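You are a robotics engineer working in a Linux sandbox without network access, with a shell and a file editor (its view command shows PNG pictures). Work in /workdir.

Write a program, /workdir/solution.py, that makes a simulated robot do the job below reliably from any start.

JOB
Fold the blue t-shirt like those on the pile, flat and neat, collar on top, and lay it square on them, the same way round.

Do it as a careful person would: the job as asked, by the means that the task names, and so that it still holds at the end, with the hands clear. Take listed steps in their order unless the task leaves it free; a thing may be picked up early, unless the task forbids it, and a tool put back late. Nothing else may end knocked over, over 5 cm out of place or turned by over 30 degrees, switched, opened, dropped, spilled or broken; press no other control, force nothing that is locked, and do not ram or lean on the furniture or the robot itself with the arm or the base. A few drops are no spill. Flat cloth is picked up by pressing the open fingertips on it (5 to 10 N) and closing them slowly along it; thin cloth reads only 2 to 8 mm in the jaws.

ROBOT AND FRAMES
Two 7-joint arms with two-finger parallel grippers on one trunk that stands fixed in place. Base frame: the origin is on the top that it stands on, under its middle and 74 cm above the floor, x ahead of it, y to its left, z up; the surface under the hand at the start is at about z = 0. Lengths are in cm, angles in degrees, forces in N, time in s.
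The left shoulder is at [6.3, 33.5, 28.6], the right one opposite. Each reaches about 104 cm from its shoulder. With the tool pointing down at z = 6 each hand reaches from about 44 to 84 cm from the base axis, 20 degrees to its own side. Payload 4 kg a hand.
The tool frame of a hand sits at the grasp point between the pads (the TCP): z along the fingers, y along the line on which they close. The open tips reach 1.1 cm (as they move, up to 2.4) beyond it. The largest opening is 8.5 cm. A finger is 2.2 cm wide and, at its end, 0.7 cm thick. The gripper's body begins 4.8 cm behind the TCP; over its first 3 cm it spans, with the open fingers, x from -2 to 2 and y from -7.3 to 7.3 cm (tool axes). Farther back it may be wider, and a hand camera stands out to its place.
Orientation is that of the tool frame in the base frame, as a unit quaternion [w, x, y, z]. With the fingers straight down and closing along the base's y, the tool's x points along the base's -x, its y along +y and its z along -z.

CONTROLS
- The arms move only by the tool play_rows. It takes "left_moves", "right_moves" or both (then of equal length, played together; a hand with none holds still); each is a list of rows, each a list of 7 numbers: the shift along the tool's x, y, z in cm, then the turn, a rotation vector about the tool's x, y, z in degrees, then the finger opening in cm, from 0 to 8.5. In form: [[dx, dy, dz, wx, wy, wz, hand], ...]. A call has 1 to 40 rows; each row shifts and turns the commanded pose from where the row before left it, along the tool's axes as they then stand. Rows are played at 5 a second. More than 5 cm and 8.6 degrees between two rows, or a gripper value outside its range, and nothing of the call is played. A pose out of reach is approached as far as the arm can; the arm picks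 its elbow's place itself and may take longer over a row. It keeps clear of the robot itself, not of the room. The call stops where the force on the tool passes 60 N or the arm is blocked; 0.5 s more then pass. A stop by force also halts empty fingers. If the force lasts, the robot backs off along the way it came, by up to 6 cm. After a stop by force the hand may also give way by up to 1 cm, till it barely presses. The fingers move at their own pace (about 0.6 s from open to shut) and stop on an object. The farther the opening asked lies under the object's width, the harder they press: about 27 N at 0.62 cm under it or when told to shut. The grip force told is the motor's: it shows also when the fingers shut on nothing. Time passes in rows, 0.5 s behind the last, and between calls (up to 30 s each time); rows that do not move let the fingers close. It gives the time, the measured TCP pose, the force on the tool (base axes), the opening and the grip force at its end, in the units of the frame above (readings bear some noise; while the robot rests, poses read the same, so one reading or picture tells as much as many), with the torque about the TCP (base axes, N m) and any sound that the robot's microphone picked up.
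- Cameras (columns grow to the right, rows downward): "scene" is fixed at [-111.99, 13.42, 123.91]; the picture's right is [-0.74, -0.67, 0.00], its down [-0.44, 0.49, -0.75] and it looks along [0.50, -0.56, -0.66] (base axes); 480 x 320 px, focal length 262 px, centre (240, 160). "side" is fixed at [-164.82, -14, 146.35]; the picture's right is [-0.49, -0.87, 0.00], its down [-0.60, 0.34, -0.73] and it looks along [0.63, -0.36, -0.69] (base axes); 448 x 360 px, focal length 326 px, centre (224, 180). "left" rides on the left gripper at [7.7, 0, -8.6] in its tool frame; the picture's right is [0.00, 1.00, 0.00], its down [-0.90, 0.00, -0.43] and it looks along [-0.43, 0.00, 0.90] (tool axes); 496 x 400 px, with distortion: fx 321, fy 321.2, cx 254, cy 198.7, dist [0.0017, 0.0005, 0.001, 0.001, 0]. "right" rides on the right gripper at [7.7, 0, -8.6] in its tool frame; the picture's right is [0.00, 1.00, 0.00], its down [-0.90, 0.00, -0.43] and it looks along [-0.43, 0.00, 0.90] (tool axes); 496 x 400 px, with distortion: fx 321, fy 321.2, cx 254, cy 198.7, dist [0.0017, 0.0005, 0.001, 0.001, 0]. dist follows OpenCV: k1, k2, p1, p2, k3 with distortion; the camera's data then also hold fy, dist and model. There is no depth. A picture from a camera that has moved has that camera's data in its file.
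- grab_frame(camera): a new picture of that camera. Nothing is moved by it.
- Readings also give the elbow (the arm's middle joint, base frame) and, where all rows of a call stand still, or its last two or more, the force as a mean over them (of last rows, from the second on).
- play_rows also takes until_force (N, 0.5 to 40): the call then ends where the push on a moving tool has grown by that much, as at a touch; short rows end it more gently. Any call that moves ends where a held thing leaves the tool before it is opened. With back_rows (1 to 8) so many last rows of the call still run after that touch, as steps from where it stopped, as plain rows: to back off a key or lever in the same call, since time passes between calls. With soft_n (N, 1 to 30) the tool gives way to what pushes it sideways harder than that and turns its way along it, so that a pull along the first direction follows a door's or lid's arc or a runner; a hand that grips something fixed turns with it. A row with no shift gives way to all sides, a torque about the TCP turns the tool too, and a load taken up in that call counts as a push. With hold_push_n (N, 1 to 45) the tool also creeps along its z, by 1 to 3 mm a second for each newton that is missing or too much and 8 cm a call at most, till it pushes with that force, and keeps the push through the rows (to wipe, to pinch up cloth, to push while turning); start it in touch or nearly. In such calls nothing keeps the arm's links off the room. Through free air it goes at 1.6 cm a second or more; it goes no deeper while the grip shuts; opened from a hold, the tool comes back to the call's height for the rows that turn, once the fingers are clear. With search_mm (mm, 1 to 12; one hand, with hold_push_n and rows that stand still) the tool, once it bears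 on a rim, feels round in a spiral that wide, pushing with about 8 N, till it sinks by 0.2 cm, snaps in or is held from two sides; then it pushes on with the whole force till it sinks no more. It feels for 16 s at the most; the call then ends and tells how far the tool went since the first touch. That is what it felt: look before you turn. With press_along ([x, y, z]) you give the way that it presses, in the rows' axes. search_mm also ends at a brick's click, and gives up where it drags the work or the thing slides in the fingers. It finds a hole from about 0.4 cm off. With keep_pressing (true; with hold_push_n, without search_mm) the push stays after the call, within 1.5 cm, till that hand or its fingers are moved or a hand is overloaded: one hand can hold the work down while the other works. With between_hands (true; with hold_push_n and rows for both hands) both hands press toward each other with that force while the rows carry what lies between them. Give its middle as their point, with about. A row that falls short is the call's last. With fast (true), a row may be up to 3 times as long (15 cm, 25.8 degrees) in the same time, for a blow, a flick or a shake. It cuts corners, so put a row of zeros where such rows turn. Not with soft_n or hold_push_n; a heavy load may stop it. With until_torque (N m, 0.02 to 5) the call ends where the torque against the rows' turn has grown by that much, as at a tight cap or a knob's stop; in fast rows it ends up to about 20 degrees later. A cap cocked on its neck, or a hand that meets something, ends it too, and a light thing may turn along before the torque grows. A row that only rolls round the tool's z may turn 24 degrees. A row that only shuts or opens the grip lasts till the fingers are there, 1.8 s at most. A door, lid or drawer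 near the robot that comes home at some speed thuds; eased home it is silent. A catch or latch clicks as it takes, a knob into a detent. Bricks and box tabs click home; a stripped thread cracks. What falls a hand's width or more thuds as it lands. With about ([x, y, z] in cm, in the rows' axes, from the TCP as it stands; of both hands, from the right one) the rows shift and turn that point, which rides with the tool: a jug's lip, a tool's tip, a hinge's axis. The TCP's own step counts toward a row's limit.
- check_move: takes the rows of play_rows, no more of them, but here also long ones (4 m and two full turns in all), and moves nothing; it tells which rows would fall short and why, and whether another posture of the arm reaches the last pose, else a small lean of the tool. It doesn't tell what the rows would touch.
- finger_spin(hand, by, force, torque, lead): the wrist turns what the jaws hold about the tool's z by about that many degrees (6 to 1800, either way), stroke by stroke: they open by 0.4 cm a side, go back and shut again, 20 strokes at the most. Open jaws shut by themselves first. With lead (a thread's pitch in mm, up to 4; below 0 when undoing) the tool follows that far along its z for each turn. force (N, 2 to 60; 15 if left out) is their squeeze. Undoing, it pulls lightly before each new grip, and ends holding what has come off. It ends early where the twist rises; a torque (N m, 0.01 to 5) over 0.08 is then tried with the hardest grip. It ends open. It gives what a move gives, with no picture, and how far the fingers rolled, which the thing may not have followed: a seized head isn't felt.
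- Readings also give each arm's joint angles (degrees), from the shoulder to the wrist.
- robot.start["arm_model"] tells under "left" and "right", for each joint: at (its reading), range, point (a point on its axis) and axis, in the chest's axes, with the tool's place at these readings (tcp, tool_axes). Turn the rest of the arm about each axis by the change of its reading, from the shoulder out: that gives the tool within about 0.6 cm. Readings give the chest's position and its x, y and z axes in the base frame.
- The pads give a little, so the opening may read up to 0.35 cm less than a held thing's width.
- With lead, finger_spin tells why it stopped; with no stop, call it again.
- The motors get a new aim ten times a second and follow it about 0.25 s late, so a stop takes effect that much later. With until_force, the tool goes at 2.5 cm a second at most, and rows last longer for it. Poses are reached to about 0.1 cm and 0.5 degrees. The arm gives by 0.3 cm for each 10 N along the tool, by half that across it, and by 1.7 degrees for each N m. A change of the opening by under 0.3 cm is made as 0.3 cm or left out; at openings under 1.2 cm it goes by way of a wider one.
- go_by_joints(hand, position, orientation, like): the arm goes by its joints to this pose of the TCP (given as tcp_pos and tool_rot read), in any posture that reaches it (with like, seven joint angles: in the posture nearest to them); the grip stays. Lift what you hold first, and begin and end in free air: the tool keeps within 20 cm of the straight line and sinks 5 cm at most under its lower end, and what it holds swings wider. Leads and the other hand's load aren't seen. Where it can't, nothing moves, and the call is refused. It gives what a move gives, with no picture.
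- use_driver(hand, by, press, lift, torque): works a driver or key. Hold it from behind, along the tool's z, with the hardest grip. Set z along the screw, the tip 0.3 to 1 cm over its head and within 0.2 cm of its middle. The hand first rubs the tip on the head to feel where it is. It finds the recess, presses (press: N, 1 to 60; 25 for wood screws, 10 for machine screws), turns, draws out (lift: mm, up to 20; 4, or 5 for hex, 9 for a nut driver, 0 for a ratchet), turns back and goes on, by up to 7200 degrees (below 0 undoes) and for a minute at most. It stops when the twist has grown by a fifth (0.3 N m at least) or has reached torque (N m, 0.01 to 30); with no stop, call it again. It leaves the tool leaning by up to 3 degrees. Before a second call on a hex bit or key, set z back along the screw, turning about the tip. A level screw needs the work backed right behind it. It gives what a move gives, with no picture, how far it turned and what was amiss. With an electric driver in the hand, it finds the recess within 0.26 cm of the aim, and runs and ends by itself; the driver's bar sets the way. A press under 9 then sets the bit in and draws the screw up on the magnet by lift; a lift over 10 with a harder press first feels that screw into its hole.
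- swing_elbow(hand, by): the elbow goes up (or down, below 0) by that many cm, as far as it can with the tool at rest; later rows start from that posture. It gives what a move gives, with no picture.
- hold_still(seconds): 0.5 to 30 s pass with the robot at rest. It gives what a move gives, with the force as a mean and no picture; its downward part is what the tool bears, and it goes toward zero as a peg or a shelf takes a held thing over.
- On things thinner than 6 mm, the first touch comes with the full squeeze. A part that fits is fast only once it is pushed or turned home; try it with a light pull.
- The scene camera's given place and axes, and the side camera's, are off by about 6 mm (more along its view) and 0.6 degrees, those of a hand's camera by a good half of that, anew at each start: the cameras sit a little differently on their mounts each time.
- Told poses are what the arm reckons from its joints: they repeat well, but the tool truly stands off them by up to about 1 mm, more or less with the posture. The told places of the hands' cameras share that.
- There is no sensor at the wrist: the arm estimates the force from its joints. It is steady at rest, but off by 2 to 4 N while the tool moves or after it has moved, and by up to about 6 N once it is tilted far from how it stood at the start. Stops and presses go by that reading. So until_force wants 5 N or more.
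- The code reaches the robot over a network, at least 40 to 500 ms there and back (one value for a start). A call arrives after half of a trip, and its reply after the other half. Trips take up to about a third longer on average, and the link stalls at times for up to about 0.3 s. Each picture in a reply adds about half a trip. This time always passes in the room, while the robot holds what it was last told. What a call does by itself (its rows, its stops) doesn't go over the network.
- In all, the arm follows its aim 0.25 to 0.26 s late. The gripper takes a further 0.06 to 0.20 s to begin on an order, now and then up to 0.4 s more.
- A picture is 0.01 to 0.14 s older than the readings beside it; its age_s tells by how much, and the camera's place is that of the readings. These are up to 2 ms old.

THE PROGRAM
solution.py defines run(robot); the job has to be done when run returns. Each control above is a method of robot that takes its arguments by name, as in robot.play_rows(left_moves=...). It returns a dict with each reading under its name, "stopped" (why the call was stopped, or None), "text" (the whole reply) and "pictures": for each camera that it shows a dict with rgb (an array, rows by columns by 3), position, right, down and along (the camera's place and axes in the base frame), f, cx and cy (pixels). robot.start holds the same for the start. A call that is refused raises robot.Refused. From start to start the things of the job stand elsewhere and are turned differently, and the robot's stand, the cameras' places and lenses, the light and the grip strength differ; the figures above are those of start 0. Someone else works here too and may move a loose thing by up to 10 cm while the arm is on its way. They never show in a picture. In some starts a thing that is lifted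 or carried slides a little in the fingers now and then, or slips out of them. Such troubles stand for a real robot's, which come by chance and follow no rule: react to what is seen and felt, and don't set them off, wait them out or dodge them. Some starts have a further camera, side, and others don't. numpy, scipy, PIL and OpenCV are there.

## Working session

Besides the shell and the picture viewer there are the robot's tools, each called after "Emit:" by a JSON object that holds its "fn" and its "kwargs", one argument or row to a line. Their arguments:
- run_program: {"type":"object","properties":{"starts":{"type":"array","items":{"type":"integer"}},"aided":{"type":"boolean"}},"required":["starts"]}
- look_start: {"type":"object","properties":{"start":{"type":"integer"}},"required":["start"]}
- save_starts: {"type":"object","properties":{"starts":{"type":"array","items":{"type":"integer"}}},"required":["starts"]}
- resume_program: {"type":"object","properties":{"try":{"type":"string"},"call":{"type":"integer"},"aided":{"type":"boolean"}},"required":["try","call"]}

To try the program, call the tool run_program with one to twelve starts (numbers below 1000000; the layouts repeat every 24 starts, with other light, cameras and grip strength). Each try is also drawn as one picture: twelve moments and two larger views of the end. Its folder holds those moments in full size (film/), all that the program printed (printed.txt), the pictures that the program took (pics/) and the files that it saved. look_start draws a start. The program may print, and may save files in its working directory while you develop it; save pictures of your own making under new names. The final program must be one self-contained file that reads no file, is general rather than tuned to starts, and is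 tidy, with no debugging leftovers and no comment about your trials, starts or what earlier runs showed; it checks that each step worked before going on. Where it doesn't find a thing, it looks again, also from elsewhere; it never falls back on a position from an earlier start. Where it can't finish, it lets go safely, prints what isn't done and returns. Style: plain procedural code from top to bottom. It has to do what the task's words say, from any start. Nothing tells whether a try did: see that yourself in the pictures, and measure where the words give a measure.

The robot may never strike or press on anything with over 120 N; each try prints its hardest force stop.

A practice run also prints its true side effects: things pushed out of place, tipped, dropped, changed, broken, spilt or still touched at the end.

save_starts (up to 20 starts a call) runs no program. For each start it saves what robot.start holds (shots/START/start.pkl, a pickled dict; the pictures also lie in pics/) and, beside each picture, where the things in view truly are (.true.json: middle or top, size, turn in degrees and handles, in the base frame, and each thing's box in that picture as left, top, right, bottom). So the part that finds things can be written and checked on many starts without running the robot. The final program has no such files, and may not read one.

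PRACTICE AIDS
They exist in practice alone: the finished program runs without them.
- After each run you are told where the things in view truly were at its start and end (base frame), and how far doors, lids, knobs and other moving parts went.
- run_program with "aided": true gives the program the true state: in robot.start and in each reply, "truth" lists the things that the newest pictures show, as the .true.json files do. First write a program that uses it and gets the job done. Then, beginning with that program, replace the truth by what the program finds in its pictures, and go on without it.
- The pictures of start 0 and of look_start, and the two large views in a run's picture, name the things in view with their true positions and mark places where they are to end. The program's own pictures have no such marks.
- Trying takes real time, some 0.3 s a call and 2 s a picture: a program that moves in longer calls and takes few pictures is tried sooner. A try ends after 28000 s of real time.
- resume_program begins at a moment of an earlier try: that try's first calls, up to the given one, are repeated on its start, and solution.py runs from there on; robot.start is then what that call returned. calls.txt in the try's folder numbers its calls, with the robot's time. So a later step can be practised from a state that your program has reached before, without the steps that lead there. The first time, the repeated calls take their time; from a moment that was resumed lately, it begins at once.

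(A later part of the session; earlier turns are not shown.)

```bash
cd /workdir && ls && cat go.sh var.py mk.sh && wc -l core.py motion.py job.py dbg.py
```

```text
an.py
an2.py
an3.py
core.py
core_old.py
dbg.py
dd.sh
dry.py
e1.py
e10.py
e2.py
e3.py
e32.py
e4.py
e5.py
e6.py
e7.py
e8.py
e9.py
e_push.py
fake.py
fk.py
fl.py
go.sh
hmap.py
ik.py
job.py
job_020.py
job_022.py
job_023.py
job_024.py
job_025.py
job_027.py
job_028.py
job_029.py
job_031.py
job_035.py
job_037.py
job_038.py
kin.py
lay.py
layouts.pkl
lib0.py
mk.sh
mont.py
motion.py
motion_020.py
motion_022.py
motion_023.py
motion_025.py
motion_old.py
opt.py
orth.py
pics
reachlay.py
res.py
rp.py
runs
shots
show.py
sm.sh
solution.py
start0
t1.py
t2.py
t3.py
t4.py
t5.py
t6.py
t7.py
t8.py
util.py
v
var.py
walltest.py
xl.py
xp.py
zh.py
zm.py
P="[(-8.5,32),(-11.5,32),(-11.5,22),(-11.5,11),(11.5,11),(11.5,22),(11.5,32)]"
D="span=21.6,hang=72,turn=50,low=3.5,gap=5,over=0.7,reach=103.3,slide=0.2,inset=2.8,wider=0.6,back=5,lift=32,draw=-0.5,row=10,line=14,jaw=6,land=1,loop=0.7,pull=0.5,lean=25,brush=0,clear=14,early=4,drop=1.3,mid=0.6,down=-1.2,stereo=1,sag=1,skew=2.5,skew2=5.2,press=0.7,pats=$P"
python3 var.py "$D" "$@"
# var.py "defaults" 29:"half=2" 30:"..."  -> opt.py, solution.py
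import sys,os
D=eval('dict(%s)'%sys.argv[1]);T={}
for a in sys.argv[2:]:
    ss,v=a.split(':',1)
    for s in ss.split(','): T.setdefault(int(s),{}).update(eval('dict(%s)'%v))
open('opt.py','w').write(f'''
import re
class V: pass
def pick_variant(robot):
    m = re.search(r'start(\\d+)', os.environ.get('START', os.getcwd())); d = dict({D!r}); own = {T!r}.get(int(m.group(1)) if m else -1, {{}}); d.update(own)
    for k, v in d.items(): setattr(V, k, v)
    print('variant', own, os.getcwd())
''')
os.system('./mk.sh opt.py job.py')
#!/bin/bash
cat core.py motion.py dbg.py "$@" > solution.py && python3 -c "import ast;ast.parse(open('solution.py').read())"
  293 core.py
  513 motion.py
  486 job.py
   96 dbg.py
 1388 total
```

```bash
cd /workdir && cat job.py
```

```text
# ---------------------------------------------------------------- the job

def look(targets, height=52.0):
    """Bring hand cameras over points of the table and take their pictures."""
    goals = dict(state["pose"])
    for hand, xy in targets.items():
        waits = other(hand) in targets and goals[other(hand)] is state["pose"][other(hand)]
        goals[hand] = view_pose(hand, xy, height, None, None if waits else goals[other(hand)])
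    go({hand: goals[hand] for hand in targets}, 8.5)
    return [picture(hand) for hand in targets]


def locate_wall():
    cams = [prepared(hand, state["reply"]) for hand in HANDS]
    for shift, lean in ((8, 0), (6, 20), (0, 20)):
        state["wall"] = find_wall(cams)
        if state["wall"]:
            return cams
        travel({hand: [state["pose"][hand] + [-shift, 0, shift, lean, 0, 0]] for hand in HANDS})
        cams += [picture(hand) for hand in HANDS]
    raise Trouble("the wall behind the table was not found")


def pile_in(cams, near, half, top):
    view = top_view(cams, near, half, top - 0.8)
    shapes = [folded_shape(view, *found) for found in find_prints(view)]
    return min(filter(None, shapes), key=lambda shape: np.linalg.norm(shape["sun"] - near), default=None)


def on_pile(xy, margin):
    pile = state["pile"]
    offset = np.abs(local(pile["frame"], xy) - [0, pile["length"] / 2])
    return (offset < np.array([pile["width"], pile["length"]]) / 2 + margin).all(-1)


def unfolded_cloth(view):
    """The pieces of blue cloth that lie on the table apart from the pile."""
    out = from_wall(view["xy"])
    return blobs(view["blue"] & ~on_pile(view["xy"], 2.0) & (out > 0) & (out < TABLE_DEPTH), 60)


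def locate_pile(cams):
    """Search along the table for the pile, measure it from above and feel its height."""
    for left, right in ((-35, -75), (-10, -50), (15, -100)):
        cams += look({"left": spot(left, 36), "right": spot(right, 44)})
        found = find_prints(top_view(cams, spot(-45, 35), 85, 3.0))
        for frame, cloth in sorted(found, key=lambda item: item[1].sum()):
            close = look({"right": frame[0]}, 54.0)
            state["pile"] = pile_in(close, frame[0], 35, 3.0)
            if state["pile"]:
                anchor(place(state["pile"]["frame"], 0, state["pile"]["length"] / 2))  # dbg
                touch = level_pose("right", np.r_[state["pile"]["sun"], 12], [state["pose"]["right"][5]])
                go({"right": touch}, 0.0)
                play(steps_through({"right": [moved(touch, [0, 0, -11.5])]}, 0.5), until_force=6)
                state["top"] = state["pose"]["right"][2] - touch_height(touch)
                travel({"right": [touch]})
                state["pile"] = pile_in(close, frame[0], 35, state["top"]) or state["pile"]
                show("pile", state["pile"], state["top"])  # dbg
                return cams + close
    raise Trouble("the pile was not found")


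def corners_in(cams, near, half):
    view = top_view(cams, near, half, 0.2)
    return [corner for cloth in unfolded_cloth(view) for corner in square_corners(*outline(view, cloth))]


def locate_hem(cams):
    """The hem's two corners: for the left hand the one on the right, and the other way round."""
    view = top_view(cams, spot(-30, 35), 85, 2.0)
    pieces = unfolded_cloth(view)
    near = view["xy"][pieces[0]].mean(0) if pieces else spot(0, 35)
    for along, out, height in ((0, 3, 54), (-10, 8, 48), (10, 8, 48), (0, -8, 54)):
        cam = look({"left": near + spot(along, out) - spot(0, 0)}, height)
        corners = corners_in(cam, near, 45)
        show("corners", [(c["tip"], c["flaw"]) for c in corners])  # dbg
        pairs = [(a, b) for a in corners for b in corners if 24 < along_wall(b["tip"] - a["tip"])
                 and np.linalg.norm(b["tip"] - a["tip"]) < 52]
        if pairs:
            return dict(zip(HANDS, min(pairs, key=lambda pair: pair[0]["flaw"] + pair[1]["flaw"])))
    raise Trouble("the hem's corners were not found")


def holds(hand):
    return 0.1 < state["opening"][hand] < 1.8


def inside(corner):
    return corner["tip"] + 2.8 * (corner["back"] + corner["ahead"])


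def corner_grasp(hand, corner, beside):
    """A grasp just inside a corner, from which the wrist can turn half way round."""
    return level_pose(hand, np.r_[inside(corner), 0], np.arange(-120, 400, 10), beside, 100.0)


def take_corner(hand, corner, grasps):
    """Look at a corner again from close by, pinch it and add that grasp to the others."""
    beside = state["pose"][other(hand)]
    grasp = corner_grasp(hand, corner, beside)
    go({hand: view_pose(hand, inside(corner), 26.0, [grasp[5]], beside)}, 8.5)
    shifts = [seen["tip"] - corner["tip"] for seen in corners_in([picture(hand)], corner["tip"], 25)]
    shift = min(shifts, key=np.linalg.norm, default=np.full(2, 99.0))
    show("corner", shift.round(1).tolist())  # dbg
    if np.linalg.norm(shift) > 3:
        if not grasps:
            raise Slipped("the hem's corner is no longer there")
        shift = LEVEL
    for gap in (4.0, 5.0):
        pinch({hand: moved(grasp, np.r_[shift, 0])}, gap)
        if holds(hand):
            grasps[hand] = grasp
            return
        let_go([hand])
    raise Slipped("the hem's corner was not caught")


def easiest(hand, choice, beside=None, room=0.0):
    """The least strained of some poses with their costs, and its whole cost."""
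    costs = strain(hand, choice[0], beside, room) + choice[1]
    return choice[0][costs.argmin()], costs.min()


def make_room(grasp, corner):
    """Draw the left hand's corner aside, round the other corner, till the right hand can get at that."""
    arm, waits = grasp[:2] - corner["tip"], []
    wanted = moved(corner_grasp("right", corner, None), [0, 0, 10])
    for turn in range(15, 91, 15):
        tip = np.r_[corner["tip"] + 0.85 * np.linalg.norm(arm) * direction(heading(arm) + turn), 11 + turn / 10]
        waits.append(loose(tip, grasp, turn, LEVEL))
        if easiest("left", waits[-1], wanted, 3.0)[1] < 3:
            break
    show("wait", turn)  # dbg
    waits[-1] = (waits[-1][0], waits[-1][1] + strain("left", waits[-1][0], wanted, 3.0))
    travel(plan({"left": [(moved(state["pose"]["left"], [0, 0, 4])[None], 0.0)] + waits}))


def put_back(grasps):
    """After a slip, lay what is still held where it was taken."""
    holding = [hand for hand in grasps if holds(hand)]
    for hand in holding:
        if np.linalg.norm((grasps[hand] - state["pose"][hand])[:3]) > 20:
            go({hand: moved(grasps[hand], [0, 0, 12])})
        travel({hand: [moved(grasps[hand], [0, 0, 1])]}, None, 3.0)
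    let_go(grasps)


def spread_shirt(cams, wanted):
    """Take the hem's corners crosswise and spread the shirt out by them."""
    centre = lay_place(wanted)
    show("centre", centre - along_wall(state["pile"]["sun"]))  # dbg
    for _ in range(4):
        go({"right": view_pose("right", state["pile"]["sun"] - 8 * left_of(state["wall"][0]), 54.0)})
        hem, grasps = locate_hem(cams), {}
        try:
            take_corner("left", hem["left"], grasps)
            make_room(grasps["left"], hem["right"])
            take_corner("right", hem["right"], grasps)
            spread_out(grasps, centre)
            return spot(centre, 24)
        except Slipped:
            if grasps:
                put_back(grasps)
    raise Trouble("the hem could not be held")


def lay_place(wanted):
    """How near to the wanted place along the wall the shirt can be spread out and folded, clear of the robot."""
    def cost(along):
        clash = sum(max(0.0, 29 - abs(along_wall(foot) - along)) ** 2
                    for foot in (np.zeros(2), *SHOULDER.values()) if from_wall(foot) < 54)
        for hand, x in (("left", 21.5), ("right", -21.5)):
            upright = np.r_[0, 0, 0, 0, 0, heading(spot(along + x, 47) - SHOULDER[hand][:2]) + 180]
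            for out, height, weight in ((49, 3, 3.0), (3, 72, 0.0), (11, 61, 0.0)):
                poses, leaning = loose(spot(along + x, out, height), upright, 0, LEVEL)
                clash += (strain(hand, poses) + weight * leaning).min()
        clash += ridge_pair(spot(along + 20, 41), spot(along - 20, 41))[1]
        clash += ridge_pair(spot(along + 14, 15), spot(along + 14, 38))[1]
        return clash + 0.3 * max(0.0, wanted - along) ** 2 + 0.03 * along

    return min(wanted + np.arange(-20, 14, 1.0), key=cost)


def spread_out(grasps, centre):
    """Turn the shirt round by its hem, hang it out and lay it on its back, with its collar to the wall."""
    left, right = tips()
    bearing = heading(state["wall"][0]) + wrap(heading(left - right) - heading(state["wall"][0]))
    stations = [(left + 4 * UP, right + 10 * UP, LEVEL)]
    for share in np.arange(1, 7) / 6:
        middle = spot(centre - 2.5, 22) + (1 - share) ** 2 * ((left + right)[:2] / 2 - spot(centre - 2.5, 22))
        half = (15 + 5.5 * share) * direction(bearing + share * (heading(left_of(state["wall"][0])) - bearing))
        height = 14 + 44 * share
        stations.append((np.r_[middle + half, height], np.r_[middle - half, height], LEVEL))

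    def level(out, height, along=centre):
        return spot(along + V.span, out, height), spot(along - V.span, out, height), LEVEL

    carry(grasps, stations + [level(13, V.hang, centre - 2.5)], 5.0, loose)
    wait(0.6)
    film()  # dbg
    way = ((3, V.hang), (3.5, 68 - V.low), (11.4, 64.5 - V.low), (17, 61 - V.low), (28, 52 - V.low), (41, 38 - V.low), (V.turn - 1.5, 25), (V.turn, 16), (V.turn, 4))
    carry(grasps, [level(*point) for point in way], 3.5, loose)
    let_go()


def overview(near, z, height):
    """Look down on a place with the hand on its side, the other one being up and out of the way."""
    first = along_wall(state["pile"]["frame"][0])
    hand, aside = ("left", spot(first - 8, 36, 42)) if along_wall(near) > first + 20 else ("right", spot(first + 50, 20, 36))
    aside = level_pose(other(hand), aside, state["pose"][other(hand)][5] + np.arange(-90, 91, 15))
    yaws = heading(state["wall"][0]) + np.array([-180, 180] if hand == "right" else [-180, 0, 180, 360])
    go({other(hand): aside}, 8.5)
    go({hand: view_pose(hand, near, height, yaws, aside)}, 8.5)
    return top_view([picture(hand)], near, 45, z)


def side_edge(rim, side, top, bottom):
    x = side * rim[(side * rim[:, 0] > 7) & (rim[:, 1] > top) & (rim[:, 1] < bottom), 0]
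    return np.median(x[x > x.max() - 2.5]) if len(x) > 4 else None


def end_edge(rim):
    return np.median(rim[(np.abs(rim[:, 0]) < 10) & (rim[:, 1] > 25), 1])


def take_fold(grasps, gap):
    """Pinch a ridge of the cloth with both hands."""
    go({hand: moved(grasps[hand], [0, 0, 9]) for hand in HANDS}, gap)
    pinch(grasps, gap)
    if not all(map(holds, HANDS)):
        raise Slipped("the cloth was not caught")


def work_shift():
    """How far the pile has to go to the left and toward the wall for both hands to reach all over it."""
    collar = state["pile"]["frame"][0]
    for back in (0.0, from_wall(collar) - 11):
        out = from_wall(collar) - back + 10 - from_wall(SHOULDER["left"])
        left = max(0.0, along_wall(SHOULDER["left"] - np.r_[collar, 0]) - np.sqrt(V.reach ** 2 - out ** 2) + 14 + V.loop)
        if along_wall(SHOULDER["right"] - np.r_[collar, 0]) - left > 34:
            break
    return left, back


def swung_clear(frame, corner, edge):
    """A shirt's frame with the fold end swung left: clear of an edge on its right, as far as the mast allows."""
    short = edge + HALF_BODY + 1.5 - along_wall(place(frame, 0, corner[1]))
    for shift in np.arange(min(short, 6.5), 0, -0.5):
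        down = direction(heading(frame[1]) - np.degrees((1 - V.slide) * shift / (corner[1] - 3)))
        swung = place(frame, V.slide * shift, 3) - 3 * down, down
        if np.linalg.norm(place(swung, *corner)) > 8.3:
            show("swung", short, shift)  # dbg
            return swung
    return frame


def fold_hem_under(near, edge):
    """Lift the shirt by a line across its waist and lay it down again with the lower half beneath."""
    line = state["pile"]["length"] + V.over
    for attempt in range(3):
        frame, rim = see_shirt(near, False)
        left, right = (min(side_edge(rim, side, line - 7, line) or 23.0, 24.0) - V.inset for side in (1, -1))
        show("open", frame, left, right, collar_tips(rim))  # dbg
        laid = swung_clear(frame, (left + V.wider, line + V.draw), edge)

        def level(axes, y, height, lean=0, wider=V.wider):
            return place(axes, left + wider, y, height), place(axes, -right - wider, y, height), -lean * axes[1]

        grasps = ridge_pair(place(frame, left, line), place(frame, -right, line))[0]
        try:
            take_fold(grasps, V.gap + 0.5 * attempt)
            carry(grasps, [level(frame, line - 1.5, 4, 0, 0), level(frame, line - 12.5, 17),
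                           level(frame, V.back + 3.5, V.lift - 3), level(laid, V.back, V.lift)])
        except Slipped:
            put_back(grasps)
            continue
        film()  # dbg
        carry(grasps, [level(laid, V.back, V.lift - 2), level(laid, line - 14.5, 16),
                       level(laid, line - 3.5, 5, 20), level(laid, line + V.draw, 1, 30)], 3.5)
        let_go()
        return place(laid, 0, COLLAR_TO_SUN)
    raise Trouble("the shirt's waist could not be held")


def push_pile(goal, x, y):
    """Push the pile by its foot, along its own x or y, till that side is where the goal frame has it."""
    pile = state["pile"]
    size = np.array([pile["width"], pile["length"]]) / 2
    side = [0, size[1]] - np.array([x, y]) * (size + 1.8)
    start, stop = place(pile["frame"], *(side - 2.5 * np.array([x, y]))), place(goal, *side)
    way = place(goal, x, y) - goal[0]
    stop = start + way * ((stop - start) @ way)
    poses, costs = ridge_poses("right", start, way)
    poses[:, :3] += [0, 0, 0.5] + 1.25 * rotation(poses).apply([0, 0, 1]) + np.outer(np.sin(np.radians(np.abs(poses[:, 3:5] @ way))), UP)
    costs += 0.01 * (poses[:, 3:5] @ way - 25 * (x < 0 or y > 0)) ** 2
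    for shift in (13 * UP, np.r_[stop - start, 0], np.r_[stop - start, 13]):
        costs += strain("right", moved(poses, shift), state["pose"]["left"])
    first = poses[costs.argmin()]
    last = moved(first, np.r_[stop - start, 0])
    go({"right": moved(first, [0, 0, 13])}, 8.5)
    travel({"right": [first]})
    travel({"right": [last]}, None, 1.5)
    play(steps_through({"right": [moved(last, np.r_[-3.5 * way, 0.3])]}, 1.5), until_force=30)
    travel({"right": [moved(last, np.r_[-3.5 * way, 13])]})
    pile["frame"] = pile["frame"][0] + way * ((goal[0] - pile["frame"][0]) @ way), goal[1]


def see_print(near, z, folded=True):
    """The frame at the sun nearest to a place, square to the fold below it, and the cloth's rim in it."""
    for out, height in ((0, 56), (6, 50), (-6, 60)):
        view = overview(near - out * state["wall"][0], z, height)
        prints = sorted(find_prints(view), key=lambda found: np.linalg.norm(found[0][0] - near))
        if prints and np.linalg.norm(prints[0][0][0] - near) < 16:
            break
    else:
        raise Trouble("the print of a shirt was not found where it should lie")
    frame, (rim, real) = prints[0][0], outline(view, prints[0][1])
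    if frame[1] @ state["wall"][0] > -0.9:
        raise Trouble("a shirt does not lie with its collar to the wall")
    for _ in range(2 * folded):
        x, y = local(frame, rim[real]).T
        end = edge_line(*[axis[(np.abs(x) < 10) & (y > 9) & (y < 25)] for axis in (x, y)])
        frame = frame[0], direction(heading(frame[1]) + np.degrees(np.arctan(end[1] if end else 0)))
    return frame, local(frame, rim[real])


def see_shirt(near, folded=True):
    """The frame at the collar of the shirt on the table, and its rim in that frame."""
    frame, rim = see_print(near, 0.6, folded)
    return (place(frame, 0, -COLLAR_TO_SUN), frame[1]), rim + [0, COLLAR_TO_SUN]


def see_pile():
    """Find the pile again by the print on its top."""
    pile = state["pile"]
    frame = see_print(place(pile["frame"], *pile["sun_at"]), pile["print_height"])[0]
    down = direction(heading(frame[1]) - pile["print_turn"])
    pile["frame"] = place((frame[0], down), *-pile["sun_at"]), down
    show("pile", pile["frame"])  # dbg


def move_pile(goal):
    """Slide the pile to a frame, nearer to the wall only while it is not to the left, and look that it got there."""
    for _ in range(3):
        x, y = local(state["pile"]["frame"], goal[0])
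        pushes = [push for push, far in (((np.sign(x), 0), x), ((0, np.sign(y)), y)) if abs(far) > 2.2]
        if not pushes:
            return
        for push in pushes[::-1] if y < 0 else pushes:
            push_pile(goal, *push)
        see_pile()
    if np.linalg.norm(state["pile"]["frame"][0] - goal[0]) > 4:
        raise Trouble("the pile did not slide to its place")


def collar_tips(rim):
    """The point midway between the collar's two tips, if they show."""
    x, y = rim.T
    left, right = (rim[np.argmin(y + 99 * ((side * x < 3) | (side * x > 11)))] for side in (1, -1))
    return (left + right) / 2 if 12 < left[0] - right[0] < 17 and max(abs(left[1]), abs(right[1])) < 3 else None


def pat_down():
    """Press the shirt on the pile flat, spot by spot, with the open fingertips."""
    pile, top = state["pile"], state["top"]
    spots = [place(pile["frame"], x, y) for x, y in V.pats]
    yaws, size = grid(heading(pile["frame"][1]) + np.arange(-450, 451, 180), np.arange(-36, 37, 12))
    poses = np.c_[np.zeros((len(yaws), 3)), (size * direction(yaws)).T, yaws]
    reach = 2.07 * rotation(poses).apply([0, 0, 1]) - np.outer(np.abs(np.sin(np.radians(size))), UP)
    choices = [(moved(poses, np.r_[xy, top + V.press]) - np.c_[reach, 0 * reach], 0.003 * size ** 2) for xy in spots]
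    lows = plan({"right": choices})["right"]
    go({"right": moved(lows[0], [0, 0, 9])}, 4.0)
    travel({"right": [moved(low, [0, 0, z]) for low in lows for z in (6, 1.5, 0, 0.1, 6)]}, None, 7.0)


def roll_onto_pile(near):
    """Lift the shirt by its left fold line and lay it on the pile, first one side under it and then the other."""
    pile, top = state["pile"], state["top"]
    half, taken = V.line, V.jaw / 2 - 0.5
    hang, land, radius = HALF_BODY + half - taken, HALF_BODY - 2 * half - V.land, 2 * half - taken
    inward = -left_of(pile["frame"][1])
    for _ in range(3):
        frame, rim = see_shirt(near)
        length, collar = end_edge(rim), collar_tips(rim)
        show("shirt", frame, length, None if collar is None else collar.round(1).tolist())  # dbg
        if abs(length - pile["length"]) > 6:
            raise Trouble("the hem did not fold under")
        middle = 0.0 if collar is None else np.clip(collar[0], -2, 2)
        rows, down = (V.row, length - 3.5), (pile["length"] - length) / 2 + V.down
        sideways = np.clip(abs(local(pile["frame"], frame[0])[1]) / 18, 0.4, 1)
        drop = V.drop * (0.3 + 0.7 * sideways)

        def here(x, z):
            return (*[place(frame, x, y, z) for y in rows], LEVEL)

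        def there(x, z, lean=0, skew=0, lower=0):
            return (place(pile["frame"], x, rows[0] + down + lower, top + z),
                    place(pile["frame"], x - skew, rows[1] + down + lower - 0.012 * skew ** 2, top + z), lean * inward)

        grasps = ridge_pair(place(frame, half + 0.6 * middle, rows[0]), place(frame, half, rows[1]))[0]
        try:
            take_fold(grasps, V.jaw)
            carry(grasps, [here(half - 1, 4), here(2, 20), here(-8, top + hang + 6),
                           there(land + 14, hang + V.clear * sideways, 0, 0, drop)], 3.5)
        except Slipped:
            put_back(grasps)
            continue
        wait(0.6)
        film()  # dbg
        carry(grasps, [there(land + V.early, hang + 5, 0, V.skew / 2, drop), there(land, hang, 0, V.skew, drop),
                       there(-half - V.loop, radius, 0, V.skew2, drop), there(-half, radius - V.sag, -10, V.skew2, drop),
                       there(0.3 * radius - half, 0.8 * radius - V.sag, -20, V.skew2 / 2, V.mid),
                       there(0.85 * radius - half, 0.25 * radius + 1 - V.sag / 2, -V.lean, 0, V.mid / 3),
                       there(radius - half + V.pull, 1.8, -V.lean)], 3.0)
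        let_go()
        return
    raise Trouble("the shirt's side could not be held")


def check_stack():
    """Measure the shirt on the pile; from now on its print tells where the pile is."""
    pile = state["pile"]
    height = state["top"] + 1.5
    frame, rim = see_print(place(pile["frame"], *pile["sun_at"]), height)
    pile.update(sun_at=local(pile["frame"], frame[0]), print_height=height,
                print_turn=wrap(heading(frame[1]) - heading(pile["frame"][1])))
    outside = np.abs(rim + pile["sun_at"] - [0, pile["length"] / 2]) - np.array([pile["width"], pile["length"]]) / 2
    show("end", pile["frame"])  # dbg
    show("stack", pile["sun_at"].round(1).tolist(), pile["print_turn"], outside.max(0).round(1).tolist())  # dbg
    return outside.max() < 3.2 and abs(pile["sun_at"][0]) < 2.5 and abs(pile["print_turn"]) < 8


def put_down():
    """Lower what the hands still hold to the table and let go of it."""
    if any(map(holds, HANDS)):
        lows = [spot(along_wall(tip), np.clip(from_wall(tip), 18, 40), min(tip[2], 12)) for tip in tips()]
        try:
            carry(dict(state["pose"]), [(*lows, LEVEL)], 4.0, loose)
        except Trouble:
            print("The shirt could not be lowered all the way.")
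    let_go()


def fold_onto_pile():
    cams = locate_pile(locate_wall())
    truth_table(state["robot"])  # dbg
    pile = state["pile"]
    pile.update(sun_at=local(pile["frame"], pile["sun"]), print_height=state["top"] - 0.8, print_turn=0.0)
    left, back = work_shift()
    show("shift", left, back)  # dbg
    work = place(pile["frame"], left, -back), pile["frame"][1]
    edge = along_wall(place(work, pile["width"] / 2 + 0.8, 8))
    near = fold_hem_under(spread_shirt(cams, edge + 26), edge)
    see_pile()
    state["home"] = pile["frame"]
    move_pile((work[0], pile["frame"][1]))
    roll_onto_pile(near)
    stereo()  # dbg
    pat_down()
    neat = check_stack()
    stereo()  # dbg
    move_pile(state["home"])
    show("end", pile["frame"])  # dbg
    film("scene", "right")  # dbg
    if not neat:
        print("The shirt is on the pile, but not square on it.")


@guarded  # dbg
def run(robot):
    pick_variant(robot)  # dbg
    state.update(robot=robot, pose={}, opening={}, white={}, grip={hand: 8.5 for hand in HANDS}, home=None)
    note(robot.start)
    try:
        fold_onto_pile()
    except (Trouble, robot.Refused) as trouble:
        builtins.print("EXC", repr(trouble)); print(traceback.format_exc())  # dbg
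        print("The job is not done:", trouble)
        try:
            put_down()
            if state["home"]:
                move_pile(state["home"])
        except (Trouble, robot.Refused) as trouble:
            print("Things could not be put back:", trouble)
```

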